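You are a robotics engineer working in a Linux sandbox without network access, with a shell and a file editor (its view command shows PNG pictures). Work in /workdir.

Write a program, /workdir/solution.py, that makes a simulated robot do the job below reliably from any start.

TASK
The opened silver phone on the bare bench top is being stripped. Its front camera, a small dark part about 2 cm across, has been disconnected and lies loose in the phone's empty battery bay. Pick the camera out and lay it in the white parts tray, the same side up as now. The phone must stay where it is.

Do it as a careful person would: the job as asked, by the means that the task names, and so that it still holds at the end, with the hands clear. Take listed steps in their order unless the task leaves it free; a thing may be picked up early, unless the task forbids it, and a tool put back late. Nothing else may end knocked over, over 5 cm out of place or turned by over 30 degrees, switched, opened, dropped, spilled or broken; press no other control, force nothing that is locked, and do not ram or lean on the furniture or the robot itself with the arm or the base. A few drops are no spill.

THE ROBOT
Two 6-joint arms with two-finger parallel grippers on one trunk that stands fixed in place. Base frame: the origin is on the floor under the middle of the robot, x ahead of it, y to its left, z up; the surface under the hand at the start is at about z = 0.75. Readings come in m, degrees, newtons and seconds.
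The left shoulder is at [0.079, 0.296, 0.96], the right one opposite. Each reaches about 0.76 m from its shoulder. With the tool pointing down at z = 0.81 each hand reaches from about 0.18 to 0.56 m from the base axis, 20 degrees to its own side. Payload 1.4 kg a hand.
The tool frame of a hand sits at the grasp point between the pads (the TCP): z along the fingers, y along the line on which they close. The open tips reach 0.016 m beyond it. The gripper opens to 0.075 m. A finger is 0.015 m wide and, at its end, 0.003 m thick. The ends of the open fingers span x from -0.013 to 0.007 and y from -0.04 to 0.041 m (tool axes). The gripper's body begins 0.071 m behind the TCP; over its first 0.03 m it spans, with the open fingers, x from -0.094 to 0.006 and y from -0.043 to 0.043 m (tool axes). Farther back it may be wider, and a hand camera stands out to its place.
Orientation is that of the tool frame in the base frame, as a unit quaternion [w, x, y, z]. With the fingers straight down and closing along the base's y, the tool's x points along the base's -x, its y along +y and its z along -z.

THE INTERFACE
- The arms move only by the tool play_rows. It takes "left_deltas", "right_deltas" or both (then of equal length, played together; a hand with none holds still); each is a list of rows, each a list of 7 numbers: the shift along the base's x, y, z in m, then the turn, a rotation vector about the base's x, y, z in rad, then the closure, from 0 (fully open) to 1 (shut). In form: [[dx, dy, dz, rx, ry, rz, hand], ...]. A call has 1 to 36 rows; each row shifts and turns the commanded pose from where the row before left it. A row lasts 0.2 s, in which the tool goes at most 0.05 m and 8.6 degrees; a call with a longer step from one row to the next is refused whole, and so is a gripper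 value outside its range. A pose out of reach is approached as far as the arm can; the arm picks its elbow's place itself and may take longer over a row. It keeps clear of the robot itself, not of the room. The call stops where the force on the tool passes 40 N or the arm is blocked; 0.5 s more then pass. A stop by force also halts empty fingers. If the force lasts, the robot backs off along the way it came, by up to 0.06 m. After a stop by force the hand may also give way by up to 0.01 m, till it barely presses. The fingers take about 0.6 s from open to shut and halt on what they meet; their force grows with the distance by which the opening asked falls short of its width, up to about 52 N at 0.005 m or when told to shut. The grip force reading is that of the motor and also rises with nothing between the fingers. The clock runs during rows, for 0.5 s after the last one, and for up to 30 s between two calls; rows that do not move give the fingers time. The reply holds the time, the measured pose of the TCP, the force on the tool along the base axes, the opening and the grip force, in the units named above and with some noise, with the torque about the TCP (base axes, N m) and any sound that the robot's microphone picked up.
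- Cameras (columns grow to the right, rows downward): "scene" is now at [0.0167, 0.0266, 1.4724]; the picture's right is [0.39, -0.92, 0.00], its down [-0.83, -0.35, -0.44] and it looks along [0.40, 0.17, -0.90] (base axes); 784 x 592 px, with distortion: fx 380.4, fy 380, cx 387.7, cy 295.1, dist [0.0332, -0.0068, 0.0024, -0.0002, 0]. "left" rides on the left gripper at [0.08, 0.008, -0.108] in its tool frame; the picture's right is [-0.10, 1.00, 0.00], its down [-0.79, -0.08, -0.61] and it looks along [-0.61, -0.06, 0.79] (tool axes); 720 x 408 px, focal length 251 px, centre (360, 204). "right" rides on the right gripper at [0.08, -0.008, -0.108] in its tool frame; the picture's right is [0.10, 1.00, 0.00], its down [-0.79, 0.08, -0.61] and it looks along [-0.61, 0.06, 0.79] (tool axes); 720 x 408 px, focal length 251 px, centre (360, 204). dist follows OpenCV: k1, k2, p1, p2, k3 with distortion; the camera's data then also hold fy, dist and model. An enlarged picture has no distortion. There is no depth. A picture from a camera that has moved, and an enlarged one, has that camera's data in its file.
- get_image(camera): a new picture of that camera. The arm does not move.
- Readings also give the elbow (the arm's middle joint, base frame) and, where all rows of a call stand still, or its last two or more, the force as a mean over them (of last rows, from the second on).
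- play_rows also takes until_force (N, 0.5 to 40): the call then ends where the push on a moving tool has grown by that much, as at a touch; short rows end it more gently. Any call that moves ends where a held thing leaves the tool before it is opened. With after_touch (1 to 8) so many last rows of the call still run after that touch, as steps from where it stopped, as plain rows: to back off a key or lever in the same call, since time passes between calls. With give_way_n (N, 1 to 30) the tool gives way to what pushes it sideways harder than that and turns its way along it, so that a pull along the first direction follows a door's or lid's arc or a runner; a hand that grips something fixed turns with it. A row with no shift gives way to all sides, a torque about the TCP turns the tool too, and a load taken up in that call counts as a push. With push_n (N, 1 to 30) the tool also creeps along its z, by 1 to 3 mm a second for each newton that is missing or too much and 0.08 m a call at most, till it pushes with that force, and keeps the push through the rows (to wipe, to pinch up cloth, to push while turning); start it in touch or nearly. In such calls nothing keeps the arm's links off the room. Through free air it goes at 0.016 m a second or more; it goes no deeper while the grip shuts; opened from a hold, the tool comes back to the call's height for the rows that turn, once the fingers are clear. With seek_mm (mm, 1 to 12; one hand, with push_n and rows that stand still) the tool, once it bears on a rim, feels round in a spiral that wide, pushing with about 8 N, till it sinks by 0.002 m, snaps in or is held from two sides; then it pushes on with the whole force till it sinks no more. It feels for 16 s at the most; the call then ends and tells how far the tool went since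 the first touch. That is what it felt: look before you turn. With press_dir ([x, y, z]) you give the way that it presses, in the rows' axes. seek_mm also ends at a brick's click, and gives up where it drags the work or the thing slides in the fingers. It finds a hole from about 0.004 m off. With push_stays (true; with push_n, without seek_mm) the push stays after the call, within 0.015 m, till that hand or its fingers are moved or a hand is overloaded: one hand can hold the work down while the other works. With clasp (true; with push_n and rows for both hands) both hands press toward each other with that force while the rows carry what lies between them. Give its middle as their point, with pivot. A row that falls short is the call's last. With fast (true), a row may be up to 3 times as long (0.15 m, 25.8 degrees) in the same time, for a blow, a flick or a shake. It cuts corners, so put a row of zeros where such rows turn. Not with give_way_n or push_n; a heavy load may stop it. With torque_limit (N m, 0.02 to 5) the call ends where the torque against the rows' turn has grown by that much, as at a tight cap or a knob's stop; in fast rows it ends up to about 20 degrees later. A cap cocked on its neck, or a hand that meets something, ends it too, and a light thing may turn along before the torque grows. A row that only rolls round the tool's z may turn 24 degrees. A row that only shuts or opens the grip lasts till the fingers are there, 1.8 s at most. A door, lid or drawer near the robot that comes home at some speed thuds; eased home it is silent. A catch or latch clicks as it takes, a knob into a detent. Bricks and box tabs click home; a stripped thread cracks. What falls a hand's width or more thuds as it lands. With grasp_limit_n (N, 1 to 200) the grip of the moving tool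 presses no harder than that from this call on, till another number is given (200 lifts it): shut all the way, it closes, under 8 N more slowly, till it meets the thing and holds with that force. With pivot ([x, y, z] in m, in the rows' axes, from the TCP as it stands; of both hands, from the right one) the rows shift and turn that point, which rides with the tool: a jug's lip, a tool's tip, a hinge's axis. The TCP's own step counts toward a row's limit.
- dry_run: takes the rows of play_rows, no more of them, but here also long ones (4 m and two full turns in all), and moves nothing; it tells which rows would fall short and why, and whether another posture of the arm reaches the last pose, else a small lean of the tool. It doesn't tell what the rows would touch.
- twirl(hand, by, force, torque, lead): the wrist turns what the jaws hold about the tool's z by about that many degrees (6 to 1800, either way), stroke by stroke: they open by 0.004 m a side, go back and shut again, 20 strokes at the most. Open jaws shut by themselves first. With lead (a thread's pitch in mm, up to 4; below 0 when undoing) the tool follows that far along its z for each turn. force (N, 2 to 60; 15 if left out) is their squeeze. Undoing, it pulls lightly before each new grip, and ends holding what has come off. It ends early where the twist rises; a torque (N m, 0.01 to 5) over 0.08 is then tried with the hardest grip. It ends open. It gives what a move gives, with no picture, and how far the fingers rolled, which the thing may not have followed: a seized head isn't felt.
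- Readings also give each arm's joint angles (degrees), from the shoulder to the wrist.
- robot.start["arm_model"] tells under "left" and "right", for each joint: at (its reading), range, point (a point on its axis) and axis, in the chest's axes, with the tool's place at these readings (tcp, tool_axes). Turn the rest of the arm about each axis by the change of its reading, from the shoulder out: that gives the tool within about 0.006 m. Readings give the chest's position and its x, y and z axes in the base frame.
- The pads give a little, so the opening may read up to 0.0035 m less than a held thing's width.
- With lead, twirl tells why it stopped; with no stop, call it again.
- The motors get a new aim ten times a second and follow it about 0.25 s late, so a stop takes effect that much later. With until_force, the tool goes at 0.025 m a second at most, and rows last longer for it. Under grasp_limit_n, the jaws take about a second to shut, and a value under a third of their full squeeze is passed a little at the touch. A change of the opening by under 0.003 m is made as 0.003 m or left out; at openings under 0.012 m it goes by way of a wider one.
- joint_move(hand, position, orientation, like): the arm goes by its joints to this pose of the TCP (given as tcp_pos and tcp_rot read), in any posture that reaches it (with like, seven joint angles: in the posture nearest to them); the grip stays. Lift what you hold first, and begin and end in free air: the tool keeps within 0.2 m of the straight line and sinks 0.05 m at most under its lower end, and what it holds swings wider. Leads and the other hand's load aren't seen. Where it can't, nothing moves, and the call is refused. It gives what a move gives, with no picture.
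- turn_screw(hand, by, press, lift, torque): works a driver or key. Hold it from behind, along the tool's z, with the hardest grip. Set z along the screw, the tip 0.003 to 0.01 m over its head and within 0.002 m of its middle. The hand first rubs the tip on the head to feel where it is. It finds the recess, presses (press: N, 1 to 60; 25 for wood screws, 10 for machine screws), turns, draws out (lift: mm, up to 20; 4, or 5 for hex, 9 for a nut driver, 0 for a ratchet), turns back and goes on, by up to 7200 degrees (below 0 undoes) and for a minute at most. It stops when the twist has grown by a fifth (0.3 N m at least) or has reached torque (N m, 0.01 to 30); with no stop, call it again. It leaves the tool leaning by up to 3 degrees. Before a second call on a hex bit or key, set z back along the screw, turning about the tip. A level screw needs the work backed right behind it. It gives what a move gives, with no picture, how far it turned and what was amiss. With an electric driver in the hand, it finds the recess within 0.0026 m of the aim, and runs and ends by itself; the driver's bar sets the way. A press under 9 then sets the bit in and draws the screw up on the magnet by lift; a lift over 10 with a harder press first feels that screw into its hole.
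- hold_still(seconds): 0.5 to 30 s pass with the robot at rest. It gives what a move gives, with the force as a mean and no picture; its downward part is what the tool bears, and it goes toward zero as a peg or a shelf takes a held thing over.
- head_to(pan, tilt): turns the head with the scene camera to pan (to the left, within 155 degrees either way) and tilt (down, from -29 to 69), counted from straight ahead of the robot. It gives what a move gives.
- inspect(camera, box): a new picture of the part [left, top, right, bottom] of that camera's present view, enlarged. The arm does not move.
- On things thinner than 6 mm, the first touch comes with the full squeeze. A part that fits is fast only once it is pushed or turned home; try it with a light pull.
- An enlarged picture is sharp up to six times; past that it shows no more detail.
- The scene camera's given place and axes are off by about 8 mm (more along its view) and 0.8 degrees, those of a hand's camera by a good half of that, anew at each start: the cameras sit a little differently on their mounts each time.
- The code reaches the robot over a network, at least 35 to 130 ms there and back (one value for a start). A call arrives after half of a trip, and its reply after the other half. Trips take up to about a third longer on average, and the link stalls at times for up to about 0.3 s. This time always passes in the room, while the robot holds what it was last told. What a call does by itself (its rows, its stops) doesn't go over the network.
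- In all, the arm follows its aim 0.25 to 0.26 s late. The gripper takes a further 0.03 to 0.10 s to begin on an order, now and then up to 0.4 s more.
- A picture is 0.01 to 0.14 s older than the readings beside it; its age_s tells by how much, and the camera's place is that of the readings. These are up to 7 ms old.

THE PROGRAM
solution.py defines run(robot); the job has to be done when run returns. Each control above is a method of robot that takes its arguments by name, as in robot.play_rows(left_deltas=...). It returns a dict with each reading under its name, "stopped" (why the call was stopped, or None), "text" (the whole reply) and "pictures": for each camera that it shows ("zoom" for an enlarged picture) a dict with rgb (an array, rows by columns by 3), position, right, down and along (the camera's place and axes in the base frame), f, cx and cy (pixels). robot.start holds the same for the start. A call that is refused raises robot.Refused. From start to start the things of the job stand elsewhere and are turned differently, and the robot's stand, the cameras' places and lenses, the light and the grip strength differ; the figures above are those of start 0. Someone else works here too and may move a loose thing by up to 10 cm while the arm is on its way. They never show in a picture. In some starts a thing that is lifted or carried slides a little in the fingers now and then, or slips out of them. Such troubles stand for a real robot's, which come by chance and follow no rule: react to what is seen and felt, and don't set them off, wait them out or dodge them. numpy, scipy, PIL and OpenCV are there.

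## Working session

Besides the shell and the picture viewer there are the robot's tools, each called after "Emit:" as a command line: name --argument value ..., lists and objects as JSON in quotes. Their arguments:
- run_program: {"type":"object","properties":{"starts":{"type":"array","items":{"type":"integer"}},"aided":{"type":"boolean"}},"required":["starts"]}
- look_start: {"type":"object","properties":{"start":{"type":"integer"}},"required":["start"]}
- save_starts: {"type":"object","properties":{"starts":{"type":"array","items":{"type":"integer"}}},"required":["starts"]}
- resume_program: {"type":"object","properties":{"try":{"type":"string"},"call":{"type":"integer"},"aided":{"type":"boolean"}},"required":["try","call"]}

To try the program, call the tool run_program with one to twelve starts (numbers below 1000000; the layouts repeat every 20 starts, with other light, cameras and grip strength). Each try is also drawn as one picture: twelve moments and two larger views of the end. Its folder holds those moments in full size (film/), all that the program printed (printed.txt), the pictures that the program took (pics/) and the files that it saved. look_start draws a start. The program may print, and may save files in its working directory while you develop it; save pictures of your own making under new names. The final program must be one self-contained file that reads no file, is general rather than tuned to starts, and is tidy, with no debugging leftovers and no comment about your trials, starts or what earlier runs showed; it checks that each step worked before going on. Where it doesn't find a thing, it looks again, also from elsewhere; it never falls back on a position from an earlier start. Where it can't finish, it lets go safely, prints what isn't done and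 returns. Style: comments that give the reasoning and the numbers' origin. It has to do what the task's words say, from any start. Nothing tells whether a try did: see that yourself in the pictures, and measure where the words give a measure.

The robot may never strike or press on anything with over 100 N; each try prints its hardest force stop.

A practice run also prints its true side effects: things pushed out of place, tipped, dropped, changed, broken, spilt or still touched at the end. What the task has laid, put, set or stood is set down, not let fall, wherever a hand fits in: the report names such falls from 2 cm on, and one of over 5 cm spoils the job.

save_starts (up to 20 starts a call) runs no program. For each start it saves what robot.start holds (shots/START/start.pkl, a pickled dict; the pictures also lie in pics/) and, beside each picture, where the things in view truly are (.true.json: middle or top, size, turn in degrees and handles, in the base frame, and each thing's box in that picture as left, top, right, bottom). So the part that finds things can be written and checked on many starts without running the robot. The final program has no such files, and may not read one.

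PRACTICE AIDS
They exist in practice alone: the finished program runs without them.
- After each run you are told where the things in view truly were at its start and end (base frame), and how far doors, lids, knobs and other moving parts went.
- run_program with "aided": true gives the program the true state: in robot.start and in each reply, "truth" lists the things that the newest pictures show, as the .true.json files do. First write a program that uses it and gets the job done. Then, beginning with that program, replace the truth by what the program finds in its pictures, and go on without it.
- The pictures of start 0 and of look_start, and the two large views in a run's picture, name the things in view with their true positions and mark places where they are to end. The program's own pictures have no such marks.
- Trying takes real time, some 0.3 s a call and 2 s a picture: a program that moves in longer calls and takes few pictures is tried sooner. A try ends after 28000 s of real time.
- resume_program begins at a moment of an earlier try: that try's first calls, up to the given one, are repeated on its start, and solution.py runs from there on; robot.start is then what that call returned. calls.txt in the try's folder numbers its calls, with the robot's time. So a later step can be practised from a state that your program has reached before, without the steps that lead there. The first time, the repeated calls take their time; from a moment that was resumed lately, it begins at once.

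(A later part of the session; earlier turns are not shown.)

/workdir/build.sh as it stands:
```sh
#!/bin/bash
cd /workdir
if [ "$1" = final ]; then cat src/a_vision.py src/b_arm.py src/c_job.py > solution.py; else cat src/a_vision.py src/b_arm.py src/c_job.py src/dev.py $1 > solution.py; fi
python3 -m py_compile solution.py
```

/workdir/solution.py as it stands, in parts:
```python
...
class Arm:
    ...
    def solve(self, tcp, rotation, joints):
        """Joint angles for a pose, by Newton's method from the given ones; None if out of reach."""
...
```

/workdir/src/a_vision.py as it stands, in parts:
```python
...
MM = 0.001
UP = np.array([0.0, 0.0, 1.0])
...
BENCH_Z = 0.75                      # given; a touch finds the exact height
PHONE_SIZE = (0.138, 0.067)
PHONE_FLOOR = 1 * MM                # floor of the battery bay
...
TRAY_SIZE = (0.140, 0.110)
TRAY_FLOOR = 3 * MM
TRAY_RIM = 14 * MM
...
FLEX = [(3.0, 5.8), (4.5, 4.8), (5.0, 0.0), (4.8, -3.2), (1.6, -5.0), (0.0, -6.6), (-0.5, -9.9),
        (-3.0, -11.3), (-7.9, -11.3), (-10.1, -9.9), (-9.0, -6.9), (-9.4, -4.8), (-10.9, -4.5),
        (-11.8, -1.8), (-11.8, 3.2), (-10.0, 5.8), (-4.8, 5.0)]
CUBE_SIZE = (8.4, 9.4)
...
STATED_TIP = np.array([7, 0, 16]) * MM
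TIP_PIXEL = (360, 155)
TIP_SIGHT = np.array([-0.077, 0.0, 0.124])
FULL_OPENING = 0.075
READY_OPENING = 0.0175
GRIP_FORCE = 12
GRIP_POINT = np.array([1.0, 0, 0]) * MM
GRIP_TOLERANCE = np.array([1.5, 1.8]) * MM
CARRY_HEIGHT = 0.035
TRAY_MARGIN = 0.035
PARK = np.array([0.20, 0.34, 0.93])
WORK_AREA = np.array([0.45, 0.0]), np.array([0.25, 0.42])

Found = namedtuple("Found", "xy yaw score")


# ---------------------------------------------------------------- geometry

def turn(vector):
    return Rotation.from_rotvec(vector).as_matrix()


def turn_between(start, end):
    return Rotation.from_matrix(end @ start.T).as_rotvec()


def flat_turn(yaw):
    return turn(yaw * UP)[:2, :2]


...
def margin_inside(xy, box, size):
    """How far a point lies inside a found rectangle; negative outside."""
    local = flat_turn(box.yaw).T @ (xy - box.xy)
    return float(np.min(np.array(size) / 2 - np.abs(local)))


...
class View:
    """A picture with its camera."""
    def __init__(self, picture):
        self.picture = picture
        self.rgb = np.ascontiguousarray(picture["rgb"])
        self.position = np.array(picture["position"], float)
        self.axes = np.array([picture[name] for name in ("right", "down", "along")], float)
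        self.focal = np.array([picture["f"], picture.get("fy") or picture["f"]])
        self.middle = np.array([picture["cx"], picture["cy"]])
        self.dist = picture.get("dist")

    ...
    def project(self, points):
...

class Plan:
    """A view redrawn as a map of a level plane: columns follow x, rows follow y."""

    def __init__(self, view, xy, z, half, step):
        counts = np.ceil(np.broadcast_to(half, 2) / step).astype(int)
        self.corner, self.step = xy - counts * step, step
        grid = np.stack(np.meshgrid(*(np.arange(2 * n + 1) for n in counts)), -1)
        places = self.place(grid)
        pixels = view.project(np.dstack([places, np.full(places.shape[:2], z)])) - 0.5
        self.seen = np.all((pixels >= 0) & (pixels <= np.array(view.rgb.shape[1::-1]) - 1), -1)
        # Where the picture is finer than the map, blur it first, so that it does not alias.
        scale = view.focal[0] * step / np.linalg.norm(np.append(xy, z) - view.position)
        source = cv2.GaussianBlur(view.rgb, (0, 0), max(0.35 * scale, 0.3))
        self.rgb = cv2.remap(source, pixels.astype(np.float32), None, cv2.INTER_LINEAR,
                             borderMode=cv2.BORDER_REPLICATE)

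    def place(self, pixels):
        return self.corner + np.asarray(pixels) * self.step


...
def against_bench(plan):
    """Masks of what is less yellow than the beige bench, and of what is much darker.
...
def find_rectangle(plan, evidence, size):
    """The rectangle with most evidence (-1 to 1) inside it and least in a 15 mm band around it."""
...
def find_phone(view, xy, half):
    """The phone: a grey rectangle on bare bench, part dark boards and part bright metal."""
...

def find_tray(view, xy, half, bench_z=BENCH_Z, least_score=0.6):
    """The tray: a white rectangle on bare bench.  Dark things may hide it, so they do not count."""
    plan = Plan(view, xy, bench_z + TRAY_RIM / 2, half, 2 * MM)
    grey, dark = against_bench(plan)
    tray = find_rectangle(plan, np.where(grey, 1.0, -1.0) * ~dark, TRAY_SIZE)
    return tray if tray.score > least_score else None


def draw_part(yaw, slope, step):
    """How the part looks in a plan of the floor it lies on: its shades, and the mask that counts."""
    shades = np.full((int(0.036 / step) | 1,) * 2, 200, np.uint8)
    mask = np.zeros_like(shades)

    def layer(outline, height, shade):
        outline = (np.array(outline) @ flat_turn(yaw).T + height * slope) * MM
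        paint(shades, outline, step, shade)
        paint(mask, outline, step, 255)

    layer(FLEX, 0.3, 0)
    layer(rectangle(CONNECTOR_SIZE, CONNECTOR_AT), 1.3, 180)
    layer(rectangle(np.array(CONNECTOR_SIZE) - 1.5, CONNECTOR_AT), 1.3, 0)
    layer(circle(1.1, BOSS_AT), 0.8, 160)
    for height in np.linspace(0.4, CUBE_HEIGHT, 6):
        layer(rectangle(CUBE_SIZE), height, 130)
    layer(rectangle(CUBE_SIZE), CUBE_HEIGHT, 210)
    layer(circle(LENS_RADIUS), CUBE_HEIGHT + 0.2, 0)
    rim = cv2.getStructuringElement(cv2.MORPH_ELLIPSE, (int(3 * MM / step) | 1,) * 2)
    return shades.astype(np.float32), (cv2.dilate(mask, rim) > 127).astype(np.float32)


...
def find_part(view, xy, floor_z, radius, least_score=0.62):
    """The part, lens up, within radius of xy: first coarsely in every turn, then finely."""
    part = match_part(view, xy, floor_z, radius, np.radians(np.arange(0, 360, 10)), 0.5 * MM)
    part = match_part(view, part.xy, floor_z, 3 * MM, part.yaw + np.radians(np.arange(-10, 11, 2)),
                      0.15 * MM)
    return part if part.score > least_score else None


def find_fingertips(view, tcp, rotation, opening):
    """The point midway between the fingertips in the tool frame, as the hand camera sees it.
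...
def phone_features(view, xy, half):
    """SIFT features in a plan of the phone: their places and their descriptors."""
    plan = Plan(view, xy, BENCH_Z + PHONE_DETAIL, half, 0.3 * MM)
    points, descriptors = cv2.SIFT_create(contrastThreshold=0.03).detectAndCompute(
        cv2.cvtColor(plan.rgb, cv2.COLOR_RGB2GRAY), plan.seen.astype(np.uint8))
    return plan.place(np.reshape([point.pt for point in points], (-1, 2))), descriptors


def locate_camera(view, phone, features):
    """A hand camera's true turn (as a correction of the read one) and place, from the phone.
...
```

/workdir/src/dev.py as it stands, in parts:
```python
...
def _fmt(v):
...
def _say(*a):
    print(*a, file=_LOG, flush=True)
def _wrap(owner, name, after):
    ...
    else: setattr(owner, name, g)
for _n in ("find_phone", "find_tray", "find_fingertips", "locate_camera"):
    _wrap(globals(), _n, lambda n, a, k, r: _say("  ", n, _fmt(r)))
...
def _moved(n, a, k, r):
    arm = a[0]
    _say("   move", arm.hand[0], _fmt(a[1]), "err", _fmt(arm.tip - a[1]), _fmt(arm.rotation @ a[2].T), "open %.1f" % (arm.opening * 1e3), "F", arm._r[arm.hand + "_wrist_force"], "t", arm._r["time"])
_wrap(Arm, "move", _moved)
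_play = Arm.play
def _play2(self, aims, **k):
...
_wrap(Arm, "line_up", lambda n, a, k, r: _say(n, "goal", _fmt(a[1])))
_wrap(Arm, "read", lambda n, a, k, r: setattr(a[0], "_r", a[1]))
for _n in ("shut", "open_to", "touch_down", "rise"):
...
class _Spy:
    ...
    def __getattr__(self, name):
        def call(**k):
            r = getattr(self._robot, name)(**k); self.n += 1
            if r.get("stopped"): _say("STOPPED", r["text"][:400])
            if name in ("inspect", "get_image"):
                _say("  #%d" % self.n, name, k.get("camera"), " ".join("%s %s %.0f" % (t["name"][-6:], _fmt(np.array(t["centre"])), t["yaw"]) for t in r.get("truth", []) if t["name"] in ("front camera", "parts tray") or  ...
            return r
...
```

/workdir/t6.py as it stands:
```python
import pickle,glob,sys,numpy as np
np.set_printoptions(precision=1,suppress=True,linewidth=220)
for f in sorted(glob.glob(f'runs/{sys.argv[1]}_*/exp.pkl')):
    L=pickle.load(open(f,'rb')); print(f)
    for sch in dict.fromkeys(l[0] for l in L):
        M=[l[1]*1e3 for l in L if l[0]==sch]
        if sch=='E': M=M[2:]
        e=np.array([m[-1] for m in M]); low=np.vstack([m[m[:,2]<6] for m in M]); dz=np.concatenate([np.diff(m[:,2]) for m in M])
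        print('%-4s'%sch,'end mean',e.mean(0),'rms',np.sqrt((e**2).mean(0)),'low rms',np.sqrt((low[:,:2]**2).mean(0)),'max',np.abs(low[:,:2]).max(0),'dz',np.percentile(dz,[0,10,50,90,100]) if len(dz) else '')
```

Emit:
run_program --starts '[23,28]' --aided true

```text
start 23: the program ran to its end; ended at 354 s after 368 calls; force stops 0; side effects: none; picture: runs/012_start23/film.png
truly, at the start (base frame, m): front camera middle [0.526, 0.099, 0.753], turned -90.0 degrees; white parts tray top [0.459, -0.085, 0.753], turned 34.0 degrees; opened phone middle [0.53, 0.09, 0.753], turned -90.0 degrees; parts tray middle [0.459, -0.085, 0.757], turned 34.0 degrees; speaker module middle [0.48, 0.07, 0.753], turned -90.0 degrees; logic board middle [0.54, 0.082, 0.753], turned -90.0 degrees
truly, at the end (base frame, m): front camera middle [0.526, 0.099, 0.753], turned -90.0 degrees; white parts tray top [0.459, -0.085, 0.753], turned 34.0 degrees; opened phone middle [0.53, 0.09, 0.753], turned -90.0 degrees; logic board middle [0.54, 0.082, 0.753], turned -90.0 degrees; speaker module middle [0.48, 0.07, 0.753], turned -90.0 degrees; parts tray middle [0.459, -0.085, 0.757], turned 34.0 degrees; opened phone middle [0.797, 0.28, 0.8], turned -85.0 degrees; logic board middle [0.807, 0.272, 0.799], turned -85.0 degrees; mobile phone middle [0.81, 0.274, 0.786], turned -88.0 degrees; repair mat middle [0.85, 0.0, 0.786], turned -88.0 degrees; lap desk middle [0.867, 0.028, 0.766], turned -90.0 degrees; tweezer arm middle [0.809, -0.136, 0.792], turned to 3.2 degrees (shut 0.0, open 3.0); inline switch middle [0.816, 0.351, 0.761], turned -78.0 degrees; ribbed parts tray middle [0.826, 0.338, 0.752], turned -90.0 degrees; speaker module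 middle [0.909, 0.244, 0.816], turned -89.0 degrees; flat screwdriver middle [0.923, -0.096, 0.799], turned 177.0 degrees
truly, parts that move: tweezer arm turns from 0 (shut) to 3 (open) degrees: 3.2 at the start, 3.2 to 3.2 on the way, 3.2 at the end

start 28: the program ran to its end; ended at 270 s after 257 calls; force stops 0; side effects: none; picture: runs/012_start28/film.png
truly, at the start (base frame, m): front camera middle [0.426, 0.149, 0.753], turned -90.0 degrees; white parts tray top [0.374, -0.109, 0.753], turned -84.0 degrees; opened phone middle [0.43, 0.14, 0.753], turned -90.0 degrees; parts tray middle [0.374, -0.109, 0.757], turned -84.0 degrees; speaker module middle [0.38, 0.12, 0.753], turned -90.0 degrees; logic board middle [0.439, 0.132, 0.753], turned -90.0 degrees; rear camera middle [0.491, 0.12, 0.753], turned -90.0 degrees; speaker module middle [0.649, 0.306, 0.8], turned -85.0 degrees
truly, at the end (base frame, m): front camera middle [0.426, 0.149, 0.753], turned -90.0 degrees; white parts tray top [0.374, -0.109, 0.753], turned -84.0 degrees; opened phone middle [0.43, 0.14, 0.753], turned -90.0 degrees; logic board middle [0.439, 0.132, 0.753], turned -90.0 degrees; speaker module middle [0.38, 0.12, 0.753], turned -90.0 degrees; rear camera middle [0.491, 0.12, 0.753], turned -90.0 degrees; parts tray middle [0.374, -0.109, 0.757], turned -84.0 degrees; opened phone middle [0.697, 0.33, 0.8], turned -85.0 degrees; logic board middle [0.707, 0.323, 0.799], turned -85.0 degrees; opened phone middle [0.709, 0.328, 0.793], turned -81.0 degrees; mobile phone middle [0.71, 0.324, 0.786], turned -88.0 degrees; repair mat middle [0.75, 0.05, 0.786], turned -88.0 degrees; lap desk middle [0.767, 0.078, 0.766], turned -90.0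 degrees; tweezer arm middle [0.709, -0.086, 0.792], turned to 3.2 degrees (shut 0.0, open 3.0); ribbed parts tray middle [0.726, 0.388, 0.752], turned -90.0 degrees; speaker module middle [0.809, 0.294, 0.816], turned -89.0 degrees
truly, parts that move: lamp switch turns from -12 (shut) to 12 (open) degrees: 12 at the start, 12 to 12 on the way, 12 at the end; tweezer arm turns from 0 (shut) to 3 (open) degrees: 3.2 at the start, 3.2 to 3.2 on the way, 3.2 at the end
```

```bash
cd /workdir; python3 t6.py 012
```

```text
runs/012_start23/exp.pkl
C.5  end mean [ 0.5  0.1 -0.8] rms [0.8 0.5 1. ] low rms [1.  0.5] max [2.9 1.3] dz [-5.4 -3.2 -1.3  0.2  1.4]
C.9  end mean [-0.8  0.3 -2.3] rms [1.  0.7 2.9] low rms [1.2 0.6] max [2.3 1.3] dz [-9.  -5.1 -0.5  0.3  2.7]
D    end mean [-1.   0.3 -2. ] rms [2.  0.8 2.2] low rms [1.7 1. ] max [4.1 2.1] dz [-9.3 -4.5 -1.8  0.4  3.1]
E    end mean [ 0.   0.1 -0. ] rms [0.3 0.6 2.4] low rms [0.3 0.6] max [0.5 0.9] dz 
F    end mean [-0.6  0.4 -1.6] rms [1.4 0.7 1.9] low rms [1.1 0.7] max [2.3 1.2] dz [-7.8 -3.9 -1.8  1.   2.3]
runs/012_start28/exp.pkl
C.5  end mean [-0.2 -0.  -1.1] rms [0.7 0.5 1.2] low rms [0.7 0.6] max [1.4 1.2] dz [-3.1 -2.9 -2.1 -1.1 -0.6]
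C.9  end mean [-0.6  0.  -1.9] rms [1.1 0.4 2.2] low rms [1.7 0.9] max [3.6 3.2] dz [-5.3 -3.9 -1.7 -0.8  0.1]
D    end mean [-0.6  0.4 -0.9] rms [1.2 0.8 1.1] low rms [1.1 0.9] max [2.5 2.3] dz [-5.6 -4.  -2.4 -1.2 -0.5]
E    end mean [ 0.  -0.3  0.3] rms [0.8 0.9 1.1] low rms [0.8 0.9] max [1.4 1.3] dz 
F    end mean [-0.   0.2 -0.6] rms [0.6 0.5 0.7] low rms [1.1 0.6] max [3.3 1.4] dz [-3.7 -3.2 -2.  -1.1  1.4]
```

```bash
cd /workdir; python3 - <<'EOF'
import pickle,glob,numpy as np
for f in sorted(glob.glob('runs/012_*/exp.pkl')):
    L=pickle.load(open(f,'rb'))
    for n in (2,3,4):
        v=np.concatenate([(l[1][:-n,2]-l[1][n:,2])*1e3 for l in L if l[0]=='C.5' and len(l[1])>n]); print(f,n,np.round(np.sort(v)[:8],1))
print([np.round(l[1][:,2]*1e3,1) for l in pickle.load(open('runs/012_start23/exp.pkl','rb')) if l[0]=='C.5'])
EOF
```

```text
runs/012_start23/exp.pkl 2 [-2.5 -1.6 -0.6 -0.5 -0.2 -0.2 -0.1  0. ]
runs/012_start23/exp.pkl 3 [-2.6 -0.7 -0.3 -0.2 -0.1  0.   1.4  1.5]
runs/012_start23/exp.pkl 4 [-1.3 -0.5  1.5  1.5  2.1  2.2  2.8  3.1]
runs/012_start28/exp.pkl 2 [2.2 2.5 2.6 2.8 2.9 3.  3.1 3.2]
runs/012_start28/exp.pkl 3 [3.3 4.1 4.5 4.7 4.8 4.8 5.  5. ]
runs/012_start28/exp.pkl 4 [5.8 6.3 6.4 6.7 6.9 6.9 7.  7. ]
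[array([ 9. ,  7.6,  4.2,  3.8,  1.2, -0.2]), array([16.2, 15.3, 15.1, 11.7, 11.8,  9.4,  7.1,  6.6,  4.8,  4.2,  3.5,
        0.6, -0.1]), array([13. , 13.2, 13.2, 13. , 11.5,  8.7,  3.3,  3.1,  3.9,  3.6,  3.8,
        0.8, -1.4]), array([15.2, 14.4, 12. ,  9.5,  8. ,  8. ,  5.9,  6. ,  5.9,  1.8, -0.1]), array([12.1, 13.2, 14.6, 14.7, 13.4,  9.5,  4.8,  4.5,  3.6,  3.4,  1.7,
        0.7, -0.8]), array([13.4, 11.4,  8.4,  7.3,  5.5,  4.8,  4.2,  2.3,  1.2,  1.5, -1.6]), array([15.1, 12. , 12. , 12.1, 12. , 10.4,  9.1,  5.6,  5.7,  3.3,  1.6,
        1.4, -1.1])]
```

```bash
cd /workdir; cat > src/b_arm.py <<'EOF'


# ---------------------------------------------------------------- arms

class Setback(Exception):
    """A step did not work.  The job draws back, looks again and begins a new round."""


def attitude(yaw, tilt):
    """Fingers down and closing across the heading yaw; a positive tilt points them ahead."""
    return turn(yaw * UP) @ turn([0, -tilt, 0]) @ np.diag([-1.0, 1.0, -1.0])


def heading(direction):
    return np.arctan2(direction[1], direction[0])


class Linkage:
    """An arm's joints as the robot states them, to plan reach and to know where the links are."""

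    def __init__(self, start, hand):
        model = start["arm_model"][hand]
        chest, origin = np.array(start["chest axes"]), np.array(start["chest position"])
        self.real_joints = np.any(model["axis"], axis=1)
        self.joints = np.radians(model["at"])[self.real_joints]
        self.limits = np.radians(model["range"])[self.real_joints]
        self.points = np.array(model["point"])[self.real_joints] @ chest + origin
        self.axes = np.array(model["axis"])[self.real_joints] @ chest
        self.tcp = np.array(model["tcp"]) @ chest + origin
        self.rotation = Rotation.from_matrix((model["tool_axes"] @ chest).T).as_matrix()

    def pose(self, joints):
        """The TCP, the tool's rotation, and a point and the direction of each joint's axis."""
        rotation, shift, points, axes = np.eye(3), np.zeros(3), [], []
        steps = turn(self.axes * (joints - self.joints)[:, None])
        for point, axis, step in zip(self.points, self.axes, steps):
            points.append(rotation @ point + shift)
            axes.append(rotation @ axis)
            shift, rotation = shift + rotation @ (point - step @ point), rotation @ step
        return rotation @ self.tcp + shift, rotation @ self.rotation, np.array(points), np.array(axes)

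    def reaches(self, tcp, rotation):
        """Whether a pose can be taken, 7 degrees clear of the joints' ends (by Newton's method)."""
        limits = self.limits + np.radians([7, -7])
        limits[2, 0] = np.radians(25)       # a straighter elbow is too coarse for fine work
        joints = self.joints
        for _ in range(40):
            at, turned, points, axes = self.pose(joints)
            error = np.append(tcp - at, turn_between(turned, rotation))
            if np.abs(error).max() < 1e-4:
                return True
            jacobian = np.hstack([np.cross(axes, at - points), axes])
            step = np.linalg.solve(jacobian @ jacobian.T + 1e-6 * np.eye(6), jacobian @ error)
            joints = np.clip(joints + step * min(1, 0.4 / np.abs(step).max()), *limits.T)
        return False


class Arm:
    """One arm, steered by the point between its fingertips, in the frame of its own readings."""

    def __init__(self, robot, hand):
        self.robot, self.hand = robot, hand
        self.linkage = Linkage(robot.start, hand)
        self.tip_in_tool = STATED_TIP
        self.skew = np.eye(3)           # true attitude = skew @ read attitude
        self.offset = np.zeros(3)       # a place in the readings, less that place by the head camera
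        self.closure = 0.0
        self.read(robot.start)
        self.aim = self.tcp, self.rotation

    def read(self, reply):
        w, x, y, z = reply[f"{self.hand}_tcp_rot"]
        self.rotation = Rotation.from_quat([x, y, z, w]).as_matrix()
        self.tcp = np.array(reply[f"{self.hand}_tcp_pos"])
        self.joints = np.radians(reply[f"{self.hand}_joint angles"])[self.linkage.real_joints]
        self.opening = reply[f"{self.hand}_opening"]

    @property
    def tip(self):
        return self.tcp + self.rotation @ self.tip_in_tool

    @property
    def aimed_tip(self):
        return self.aim[0] + self.aim[1] @ self.tip_in_tool

    @property
    def holding(self):
        return self.closure == 1.0 and self.opening > 2 * MM

    def outward(self, xy):
        line = xy - self.linkage.points[0, :2]
        return line / np.linalg.norm(line)

    def can_work(self, spot, rotation):
        """Whether the fingertips reach a spot and the air above it, with 12 mm to spare."""
        spare = 0.012 * self.outward(spot[:2])
        return all(self.linkage.reaches(spot + np.append(spare, rise) - rotation @ self.tip_in_tool, rotation)
                   for rise in (HOVER_HEIGHT, -TRAIL))

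    def outline(self):
        """Points along the arm, from the shoulder to the gripper's body."""
        corners = np.vstack([self.linkage.pose(self.joints)[2], self.tcp - 0.08 * self.rotation[:, 2]])
        return np.linspace(corners[:-1], corners[1:], 8).reshape(-1, 3)

    def play(self, rows, **options):
        for first in range(0, len(rows), 36):
            reply = self.robot.play_rows(**{f"{self.hand}_deltas": rows[first:first + 36]}, **options)
            self.read(reply)
            if reply["stopped"] or "out of reach" in reply["text"]:
                self.aim = self.tcp, self.rotation
                raise Setback(f"the {self.hand} arm: {reply['stopped'] or 'out of reach'}")

    def move(self, tip, rotation, step=0.02):
        """Aim the fingertips at a place, along a straight line.  They trail by up to TRAIL."""
        tcp = tip - rotation @ self.tip_in_tool
        shift, swing = tcp - self.aim[0], turn_between(self.aim[1], rotation)
        count = int(max(np.linalg.norm(shift) / step, np.linalg.norm(swing) / (3.5 * step))) + 1
        self.aim = tcp, rotation
        self.play([[*(np.append(shift, swing) / count).tolist(), self.closure]] * count)

    def shift(self, shift):
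        self.move(self.aimed_tip + shift, self.aim[1], step=0.008)

    def rise(self, height):
        self.shift((self.tip[2] + height + TRAIL - self.aimed_tip[2]) * UP)

    def lower(self, spot, height):
        """Sink toward a spot till the tips are this high over it (False) or touch something (True).

        Steps of 2 mm, each taking out half of the sideways error, keep within 1 mm in spite of the
        joints' friction.  The force reading is mostly that friction, so a touch is told by the tips
        staying put while the aim sinks on.  The arm gives 0.45 N per mm: a push of about 3 N.
        """
        heights = [self.tip[2]]
        while self.tip[2] > spot[2] + height:
            self.shift(np.append(0.5 * (spot - self.tip)[:2], -2 * MM))
            heights.append(self.tip[2])
            stalled = len(heights) > 3 and heights[-4] - heights[-1] < 1 * MM
            if stalled and self.tip[2] - self.aimed_tip[2] > TRAIL + 6 * MM:
                return True
        return False

    def touch_down(self, spot):
        if not self.lower(spot, -0.025):
            raise Setback("the fingertips found no surface")
        self.shift(4 * MM * UP)     # ease the push, so that the fingers do not drag what they stand on

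    def open_to(self, opening):
        self.closure = 1 - opening / FULL_OPENING
        self.play([[0] * 6 + [self.closure]] * 2)

    def shut(self):
        self.closure = 1.0
        self.play([[0] * 6 + [self.closure]] * 2, grasp_limit_n=GRIP_FORCE)

    def look(self, zoom):
        """The hand camera's picture around the fingertips."""
        return enlarge(self.robot, self.hand, HAND_PICTURE, TIP_PIXEL, zoom)
EOF
cat > src/c_job.py <<'EOF'


# ---------------------------------------------------------------- planning

Scene = namedtuple("Scene", "phone features tray part floor")
Grasp = namedtuple("Grasp", "arm yaw tilt")
Release = namedtuple("Release", "cost spot rotation")


def lies_in_tray(part, tray):
    """Whether the whole part is inside the tray's walls."""
    outline = part.xy + np.array(FLEX) @ flat_turn(part.yaw).T * MM
    return all(margin_inside(point, tray, TRAY_SIZE) > 2 * MM for point in outline)


def tray_release(arm, tilt, tray):
    """Where and how an arm that gripped with this tilt lets go in the tray; None if out of reach.

    Stopping short of the middle gives reach, and so does more tilt.  That tips the part up by as
    much, and it sinks back flat when the fingers open.
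    """
    outward = arm.outward(tray.xy)
    options = [(extra + short / 2, short, extra) for short in range(0, 30, 5) for extra in range(0, 31, 5)]
    for cost, short, extra in sorted(options):
        xy = tray.xy - short * MM * outward
        spot = np.append(xy, BENCH_Z + TRAY_FLOOR) + arm.offset
        rotation = attitude(heading(outward), tilt + np.radians(extra))
        if margin_inside(xy, tray, TRAY_SIZE) > TRAY_MARGIN and arm.can_work(spot, rotation):
            return Release(cost, spot, rotation)
    return None


def bench_release(arm, other, tilt, phone, tray):
    """A bare spot between phone and tray from which the other hand can take the part on."""
    for extra in np.radians(np.arange(0, 31, 5)):
        for xy in np.linspace(phone.xy, tray.xy, 20)[::-1]:
            spot, yaw = np.append(xy, BENCH_Z), heading(arm.outward(xy) + other.outward(xy))
            if (max(margin_inside(xy, phone, PHONE_SIZE), margin_inside(xy, tray, TRAY_SIZE)) < -0.035
                    and arm.can_work(spot + arm.offset, attitude(yaw, tilt + extra))
                    and other.can_work(spot, attitude(yaw, GRIP_TILTS[-2]))):
                return Release(np.inf, spot + arm.offset, attitude(yaw, tilt + extra))
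    return None


def least_tilt(arm, spot, yaw):
    """The most upright grip in which the arm can work at a spot; None if there is none."""
    return next((tilt for tilt in GRIP_TILTS if arm.can_work(spot, arm.skew.T @ attitude(yaw, tilt))), None)


def choose_grasp(arms, scene):
    """The hand and the heading that reach both part and tray with the fingers most upright."""
    options = []
    for arm in arms:
        spot = np.append(scene.part.xy, BENCH_Z + scene.floor) + arm.offset
        for yaw in (scene.part.yaw, scene.part.yaw + np.pi):
            tilt = least_tilt(arm, spot, yaw)
            if tilt is not None:
                release = tray_release(arm, tilt, scene.tray)
                options.append((2 * np.degrees(tilt) + (release.cost if release else 200), Grasp(arm, yaw, tilt)))
    if not options:
        raise Setback("neither hand reaches the part")
    return min(options, key=lambda option: option[0])[1]


# ---------------------------------------------------------------- the job

class Job:
    def __init__(self, robot):
        self.robot = robot
        self.arms = [Arm(robot, "left"), Arm(robot, "right")]
        self.let_go_at = []     # where the part left the fingers, once it has

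    def head_view(self):
        return View(self.robot.get_image(camera="scene")["pictures"]["scene"])

    def clear_hands(self):
        """Let go, go straight up, then back beside the trunk, out of the head camera's view."""
        for arm, side in zip(self.arms, (1, -1)):
            if arm.holding:
                arm.touch_down(np.append(arm.tip[:2], BENCH_Z))
            if arm.closure == 1.0:
                self.let_go_at = [(arm.tip - arm.offset)[:2]]
                arm.open_to(READY_OPENING)
            if arm.tip[2] < BENCH_Z + 0.025:
                arm.rise(CARRY_HEIGHT)
            park = PARK * (1, side, 1)
            if np.linalg.norm(arm.tip - park) > 0.03:
                arm.move(park, attitude(0, 0), step=0.035)

    def survey(self):
        """Phone, tray and part by the head camera, if need be from other angles of the head."""
        for pan, tilt in HEAD_ANGLES:
            self.robot.head_to(pan=pan, tilt=tilt)
            view = self.head_view()
            phone, tray = find_phone(view, *WORK_AREA), find_tray(view, *WORK_AREA)
            if phone is None or tray is None:
                continue
            features = None
            for xy in [phone.xy, *self.let_go_at, tray.xy]:
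                zoom = enlarge(self.robot, "scene", view.size, view.project(np.append(xy, BENCH_Z)), 6)
                features = features or phone_features(zoom, phone.xy, 0.08)
                part = find_part(zoom, xy, BENCH_Z + PHONE_FLOOR, 0.12)
                if part is not None:
                    floor = (TRAY_FLOOR if margin_inside(part.xy, tray, TRAY_SIZE) > 0 else
                             PHONE_FLOOR if margin_inside(part.xy, phone, PHONE_SIZE) > 0 else 0.0)
                    return Scene(phone, features, tray, part, floor)
        raise Setback("the phone, the tray or the part (lens up) is not in sight")

    def measure_fingertips(self, grasp, scene):
        """From well above, the wide open fingers show against the bench on both sides of the part."""
        arm, rotation = grasp.arm, attitude(grasp.yaw, GRIP_TILTS[0])
        sight = rotation @ TIP_SIGHT
        arm.open_to(FULL_OPENING)
        for height, aside in ((0.15, -0.01), (0.12, 0.03), (0.18, -0.04)):
            ground = np.append(scene.part.xy, BENCH_Z) + aside * rotation[:, 1]
            arm.move(ground + sight * height / sight[2], rotation, step=0.035)
            tip = find_fingertips(arm.look(2.5), arm.tcp, arm.rotation, arm.opening)
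            if tip is not None:
                arm.tip_in_tool = tip
                return
        raise Setback("the fingertips do not show clearly")

    def sight_part(self, arm, scene, spot, zoom, touching=False):
        """The part by the hand camera: its place in the arm's readings, and its heading."""
        view = arm.look(zoom)
        located = None if touching else locate_camera(view, scene.phone, scene.features)
        if located:
            skew, position = located
            offset = view.turned(skew, arm.tip).position - position
            if np.linalg.norm(offset) > 0.04:       # more than head camera and arm err together
                raise Setback("the phone is not where it was")
            arm.skew, arm.offset = skew, offset
        floor_z = arm.tip[2] if touching else BENCH_Z + scene.floor + arm.offset[2]
        part = find_part(view.turned(arm.skew, arm.tip), spot[:2], floor_z, 0.04, least_score=0.55)
        if part is None:
            raise Setback("the part is not where it was")
        return np.append(part.xy, floor_z), part.yaw

    def pick(self, grasp, scene):
        """Straddle the cube with the fingertips on the floor, grip it and lift it."""
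        arm, yaw, tilt = grasp
        if arm.tip_in_tool is STATED_TIP:
            self.measure_fingertips(grasp, scene)
        arm.open_to(READY_OPENING)
        spot = np.append(scene.part.xy, BENCH_Z + scene.floor) + arm.offset
        for height, zoom in ((HOVER_HEIGHT, 2), (0.014, 3)):
            tilt = least_tilt(arm, spot, yaw)
            if tilt is None:
                raise Setback("the part is out of reach")
            arm.move(spot + height * UP, arm.skew.T @ attitude(yaw, tilt))
            spot, part_yaw = self.sight_part(arm, scene, spot, zoom)
            yaw = grasp.yaw + part_yaw - scene.part.yaw
        frame = attitude(yaw, 0)
        arm.lower(spot + frame @ GRIP_POINT, 0.01)
        spot, _ = self.sight_part(arm, scene, spot, 3)
        for _ in range(5):
            arm.touch_down(spot + frame @ GRIP_POINT)
            spot, _ = self.sight_part(arm, scene, spot, 3, touching=True)
            miss = spot + frame @ GRIP_POINT - arm.tip
            if np.all(np.abs(miss @ frame)[:2] < GRIP_TOLERANCE):
                break
            arm.rise(0.012)
            arm.shift(miss - 2 * TRAIL * UP)
        else:
            raise Setback("the fingers did not come down beside the part")
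        arm.offset[2] = arm.tip[2] - BENCH_Z - scene.floor
        arm.shut()
        if abs(arm.opening - CUBE_SIZE[1] * MM) > 2 * MM:
            arm.open_to(READY_OPENING)
            raise Setback("the fingers did not close on the part's cube")
        arm.rise(CARRY_HEIGHT)
        if not arm.holding:
            raise Setback("the part slipped out of the fingers")
        return Grasp(arm, yaw, tilt), Release(0, arm.tip * (1, 1, 0) + spot[2] * UP, arm.aim[1])

    def carry(self, grasp, scene, origin):
        """Take the part over the tray, and follow the tray if it is moved meanwhile."""
        arm, tray = grasp.arm, scene.tray
        other = self.arms[arm is self.arms[0]]
        for _ in range(4):
            release = (tray_release(arm, grasp.tilt, tray)
                       or bench_release(arm, other, grasp.tilt, scene.phone, tray))
            if release is None:
                break
            # The second place, back where the part came from, leaves the head a free view.
            for place in (release, origin):
                arm.move(place.spot + CARRY_HEIGHT * UP, place.rotation)
                seen = find_tray(self.head_view(), tray.xy, 0.2, arm.outline(), least_score=0.5)
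                if seen is not None:
                    break
            else:
                break
            if place is release and np.linalg.norm(seen.xy - tray.xy) < 0.01:
                return release
            tray = seen
        print("The tray cannot be seen or reached, so the part goes back where it was.")
        arm.move(origin.spot + CARRY_HEIGHT * UP, origin.rotation)
        return origin

    def set_down(self, arm, release):
        arm.move(release.spot + 0.016 * UP, release.rotation, step=0.008)
        arm.touch_down(release.spot)
        arm.open_to(READY_OPENING)
        self.let_go_at = [(arm.tip - arm.offset)[:2]]
        arm.rise(CARRY_HEIGHT)


def run(robot):
    job = Job(robot)
    for rounds_left in reversed(range(ROUNDS)):
        try:
            job.clear_hands()
            scene = job.survey()
            if lies_in_tray(scene.part, scene.tray):
                print("The front camera lies in the parts tray, lens up.")
                return
            if rounds_left > 1:     # the last rounds only let go, draw back and check
                grasp, origin = job.pick(choose_grasp(job.arms, scene), scene)
                job.set_down(grasp.arm, job.carry(grasp, scene, origin))
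        except (Setback, robot.Refused) as setback:
            print(f"Looking again: {setback}")
    print("Not done: the front camera was not seen lying lens up in the parts tray.")
EOF
python3 - <<'EOF'
s=open('/workdir/src/a_vision.py').read()
s=s.replace('''TRAY_MARGIN = 0.035
''','''TRAY_MARGIN = 0.035
HOVER_HEIGHT = 0.04
TRAIL = 7 * MM
HAND_PICTURE = (720, 408)
GRIP_TILTS = np.radians(np.arange(6, 31, 3))
HEAD_ANGLES = ((0, 58), (-20, 62), (20, 66))
ROUNDS = 8
''')
s=s.replace('''        self.position = np.array(picture["position"], float)
''','''        self.size = np.array(self.rgb.shape[1::-1])
        self.position = np.array(picture["position"], float)
''').replace("np.array(view.rgb.shape[1::-1]) - 1","view.size - 1")
s=s.replace('''class Plan:''','''def enlarge(robot, camera, size, pixel, zoom):
    """A new picture of the part around a pixel, kept inside the camera's view of this size."""
    half = np.array(size) / (2 * zoom)
    middle = np.clip(pixel, half, size - half)
    box = np.round(np.append(middle - half, middle + half)).astype(int).tolist()
    return View(robot.inspect(camera=camera, box=box)["pictures"]["zoom"])


class Plan:''')
a=s.index('def find_tray'); b=s.index('def draw_part')
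s=s[:a]+'''def find_tray(view, xy, half, arm_points=(), least_score=0.6):
    """The tray: a white rectangle on bare bench.  Dark things and the white arm do not count."""
    z = BENCH_Z + TRAY_RIM / 2
    plan = Plan(view, xy, z, half, 2 * MM)
    places = plan.place(np.stack(np.indices(plan.seen.shape)[::-1], -1))
    for point in arm_points:
        scale = (view.position[2] - z) / (view.position[2] - point[2])
        shadow = view.position + scale * (point - view.position)
        plan.seen &= np.linalg.norm(places - shadow[:2], axis=-1) > scale * ARM_RADIUS
    grey, dark = against_bench(plan)
    tray = find_rectangle(plan, np.where(grey, 1.0, -1.0) * ~dark, TRAY_SIZE)
    return tray if tray.score > least_score else None


'''+s[b:]
s=s.replace("ROUNDS = 8\n","ROUNDS = 8\nARM_RADIUS = 0.04\n")
open('/workdir/src/a_vision.py','w').write(s)
s=open('/workdir/src/dev.py').read()
a=s.index('_play = Arm.play'); b=s.index('_wrap(Arm, "read"')
s=s[:a]+s[b:]
s=s.replace('''    _say("   move", arm.hand[0], _fmt(a[1]), "err", _fmt(arm.tip - a[1]), _fmt(arm.rotation @ a[2].T), "open %.1f" % (arm.opening * 1e3), "F", arm._r[arm.hand + "_wrist_force"], "t", arm._r["time"])''','''    _say("   move", arm.hand[0], "tip", _fmt(arm.tip), "lead", _fmt(arm.tip - a[1]), "open %.1f" % (arm.opening * 1e3), "Fz", arm._r[arm.hand + "_wrist_force"][2], "t", arm._r["time"])''')
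s=s.replace('("find_phone", "find_tray", "find_fingertips", "locate_camera")','("find_phone", "find_tray", "find_fingertips", "locate_camera", "choose_grasp", "bench_release")')
s=s.replace('_say("STOPPED", r["text"][:400])','_say("STOPPED", r["stopped"])')
open('/workdir/src/dev.py','w').write(s)
EOF
./build.sh; cat > show.sh <<'EOF'
#!/bin/bash
# compact per-start summary of a run
for d in /workdir/runs/$1_start*; do echo "--- $(basename $d)"; grep -E "choose_grasp|sight_part|^shut|STOPPED|!! [a-z_]* (Setback|[A-Z][a-zA-Z]*Error)|find_tray|cpu" $d/dev.txt | grep -v "!! move\|!! pick\|!! rise\|!! touch" | sed -e 's/sight_part tip-spot/s/' -e 's/ offset.*//' -e 's/   choose_grasp //' -e 's/   find_tray Found(\[.*\] [-0-9]* /T(/' -e 's/shut tip \[.*\] /shut /' -e 's/, /,/g' -e 's/ yaw /y/' | tr '\n' ' '; echo; done
EOF
chmod +x show.sh
```

```text
(no output)
```

Emit:
run_program --starts '[23,26,28,34]' --aided true

```text
start 23: the program ran to its end; ended at 58 s after 59 calls; force stops 0; side effects: none; picture: runs/013_start23/film.png
truly, at the start (base frame, m): front camera middle [0.526, 0.099, 0.753], turned -90.0 degrees; white parts tray top [0.459, -0.085, 0.753], turned 34.0 degrees; opened phone middle [0.53, 0.09, 0.753], turned -90.0 degrees; parts tray middle [0.459, -0.085, 0.757], turned 34.0 degrees; speaker module middle [0.48, 0.07, 0.753], turned -90.0 degrees; logic board middle [0.54, 0.082, 0.753], turned -90.0 degrees
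truly, at the end (base frame, m): front camera middle [0.459, -0.091, 0.756], turned -128.0 degrees; white parts tray top [0.461, -0.087, 0.753], turned 34.0 degrees; opened phone middle [0.53, 0.09, 0.753], turned -90.0 degrees; parts tray middle [0.461, -0.087, 0.757], turned 34.0 degrees; speaker module middle [0.48, 0.07, 0.753], turned -90.0 degrees; phone screw middle [0.492, 0.062, 0.753], turned -90.0 degrees; fan dial middle [0.616, 0.531, 0.951], turned to 0.0 degrees (shut 0.0, open 120.0)
truly, parts that move: tweezer arm turns from 0 (shut) to 3 (open) degrees: 3.2 at the start, 3.2 to 3.2 on the way, 3.2 at the end; fan dial turns from 0 (shut) to 120 (open) degrees: 0 at the start, 0 to 0 on the way, 0 at the end
The front camera lies in the parts tray, lens up.

start 26: the program ran to its end; ended at 297 s after 307 calls; force stops 0; side effects: none; picture: runs/013_start26/film.png
truly, at the start (base frame, m): front camera middle [0.476, 0.049, 0.753], turned -90.0 degrees; white parts tray top [0.447, -0.21, 0.753], turned -165.0 degrees; opened phone middle [0.48, 0.04, 0.753], turned -90.0 degrees; speaker module middle [0.43, 0.02, 0.753], turned -90.0 degrees; logic board middle [0.49, 0.032, 0.753], turned -90.0 degrees; parts tray middle [0.447, -0.21, 0.757], turned -165.0 degrees; opened phone middle [0.747, 0.23, 0.8], turned -85.0 degrees; mobile phone middle [0.76, 0.224, 0.786], turned -88.0 degrees; table fan middle [0.601, 0.474, 0.935], turned -90.0 degrees; fan rotor middle [0.597, 0.409, 1.156], turned to -0.2 degrees (shut 0.0, open 360.0); tilting fan head middle [0.597, 0.439, 1.157], turned to -0.0 degrees (shut 0.0, open 30.0)
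truly, at the end (base frame, m): front camera middle [0.449, -0.219, 0.756], turned -77.0 degrees; white parts tray top [0.447, -0.21, 0.753], turned -165.0 degrees; opened phone middle [0.466, 0.019, 0.753], turned -82.0 degrees; parts tray middle [0.447, -0.21, 0.757], turned -165.0 degrees; fan dial middle [0.566, 0.481, 0.951], turned to 0.0 degrees (shut 0.0, open 120.0); table fan middle [0.601, 0.474, 0.935], turned -90.0 degrees; speaker module middle [0.419, -0.008, 0.753], turned -82.0 degrees; fan rotor middle [0.597, 0.409, 1.156], turned to -0.2 degrees (shut 0.0, open 360.0)
truly, parts that move: fan rotor turns from 0 (shut) to 360 (open) degrees: -0.2 at the start, -0.2 to -0.2 on the way, -0.2 at the end; tilting fan head turns from 0 (shut) to 30 (open) degrees: -0 at the start, -0 to -0 on the way, -0 at the end; fan dial turns from 0 (shut) to 120 (open) degrees: 0 at the start, 0 to 0 on the way, 0 at the end; tweezer arm turns from 0 (shut) to 3 (open) degrees: 3.2 at the start, 3.2 to 3.2 on the way, 3.2 at the end; cross screwdriver swivel turns from 0 (shut) to 360 (open) degrees: -1.6 at the start, -1.6 to -1.6 on the way, -1.6 at the end
Looking again: the fingers did not come down beside the part
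Looking again: the fingers did not come down beside the part
Looking again: the fingers did not come down beside the part
The front camera lies in the parts tray, lens up.

start 28: the program ran to its end; ended at 76 s after 70 calls; force stops 0; side effects: none; picture: runs/013_start28/film.png
truly, at the start (base frame, m): front camera middle [0.426, 0.149, 0.753], turned -90.0 degrees; white parts tray top [0.374, -0.109, 0.753], turned -84.0 degrees; opened phone middle [0.43, 0.14, 0.753], turned -90.0 degrees; parts tray middle [0.374, -0.109, 0.757], turned -84.0 degrees; speaker module middle [0.38, 0.12, 0.753], turned -90.0 degrees; logic board middle [0.439, 0.132, 0.753], turned -90.0 degrees; rear camera middle [0.491, 0.12, 0.753], turned -90.0 degrees; speaker module middle [0.649, 0.306, 0.8], turned -85.0 degrees
truly, at the end (base frame, m): front camera middle [0.372, -0.104, 0.756], turned -148.0 degrees; white parts tray top [0.374, -0.109, 0.753], turned -84.0 degrees; opened phone middle [0.43, 0.14, 0.753], turned -90.0 degrees; speaker module middle [0.38, 0.12, 0.753], turned -90.0 degrees; parts tray middle [0.374, -0.109, 0.757], turned -84.0 degrees; logic board middle [0.44, 0.132, 0.753], turned -90.0 degrees; fan dial middle [0.516, 0.581, 0.951], turned to 0.0 degrees (shut 0.0, open 120.0); rear camera middle [0.491, 0.12, 0.753], turned -90.0 degrees; table fan middle [0.551, 0.574, 0.935], turned -90.0 degrees; fan rotor middle [0.547, 0.51, 1.156], turned to -0.2 degrees (shut 0.0, open 360.0); tilting fan head middle [0.547, 0.539, 1.157], turned to -0.0 degrees (shut 0.0, open 30.0)
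truly, parts that move: fan rotor turns from 0 (shut) to 360 (open) degrees: -0.2 at the start, -0.2 to -0.2 on the way, -0.2 at the end; tilting fan head turns from 0 (shut) to 30 (open) degrees: -0 at the start, -0 to -0 on the way, -0 at the end; tweezer arm turns from 0 (shut) to 3 (open) degrees: 3.2 at the start, 3.2 to 3.2 on the way, 3.2 at the end; cross screwdriver swivel turns from 0 (shut) to 360 (open) degrees: -1.6 at the start, -1.6 to -1.6 on the way, -1.6 at the end; fan dial turns from 0 (shut) to 120 (open) degrees: 0 at the start, 0 to 0 on the way, 0 at the end
The front camera lies in the parts tray, lens up.

start 34: the program ran to its end; ended at 57 s after 57 calls; force stops 0; side effects: none; picture: runs/013_start34/film.png
truly, at the start (base frame, m): front camera middle [0.476, 0.099, 0.753], turned -90.0 degrees; white parts tray top [0.36, -0.148, 0.753], turned -173.0 degrees; opened phone middle [0.48, 0.09, 0.753], turned -90.0 degrees; parts tray middle [0.36, -0.148, 0.757], turned -173.0 degrees; fan dial middle [0.566, 0.531, 0.951], turned to 0.0 degrees (shut 0.0, open 120.0); speaker module middle [0.43, 0.07, 0.753], turned -90.0 degrees; logic board middle [0.49, 0.082, 0.753], turned -90.0 degrees; fan rotor middle [0.597, 0.459, 1.156], turned to -0.2 degrees (shut 0.0, open 360.0); tilting fan head middle [0.597, 0.489, 1.157], turned to -0.0 degrees (shut 0.0, open 30.0); table fan middle [0.601, 0.524, 0.935], turned -90.0 degrees
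truly, at the end (base frame, m): front camera middle [0.359, -0.142, 0.756], turned -148.0 degrees; white parts tray top [0.36, -0.149, 0.753], turned -173.0 degrees; opened phone middle [0.48, 0.09, 0.753], turned -90.0 degrees; parts tray middle [0.36, -0.149, 0.757], turned -173.0 degrees; speaker module middle [0.43, 0.07, 0.753], turned -90.0 degrees; fan dial middle [0.566, 0.531, 0.951], turned to 0.0 degrees (shut 0.0, open 120.0); logic board middle [0.49, 0.082, 0.753], turned -90.0 degrees
truly, parts that move: fan dial turns from 0 (shut) to 120 (open) degrees: 0 at the start, 0 to 0 on the way, 0 at the end; fan rotor turns from 0 (shut) to 360 (open) degrees: -0.2 at the start, -0.2 to -0.2 on the way, -0.2 at the end; tilting fan head turns from 0 (shut) to 30 (open) degrees: -0 at the start, -0 to -0 on the way, -0 at the end; tweezer arm turns from 0 (shut) to 3 (open) degrees: 3.2 at the start, 3.2 to 3.2 on the way, 3.2 at the end
The front camera lies in the parts tray, lens up.
```

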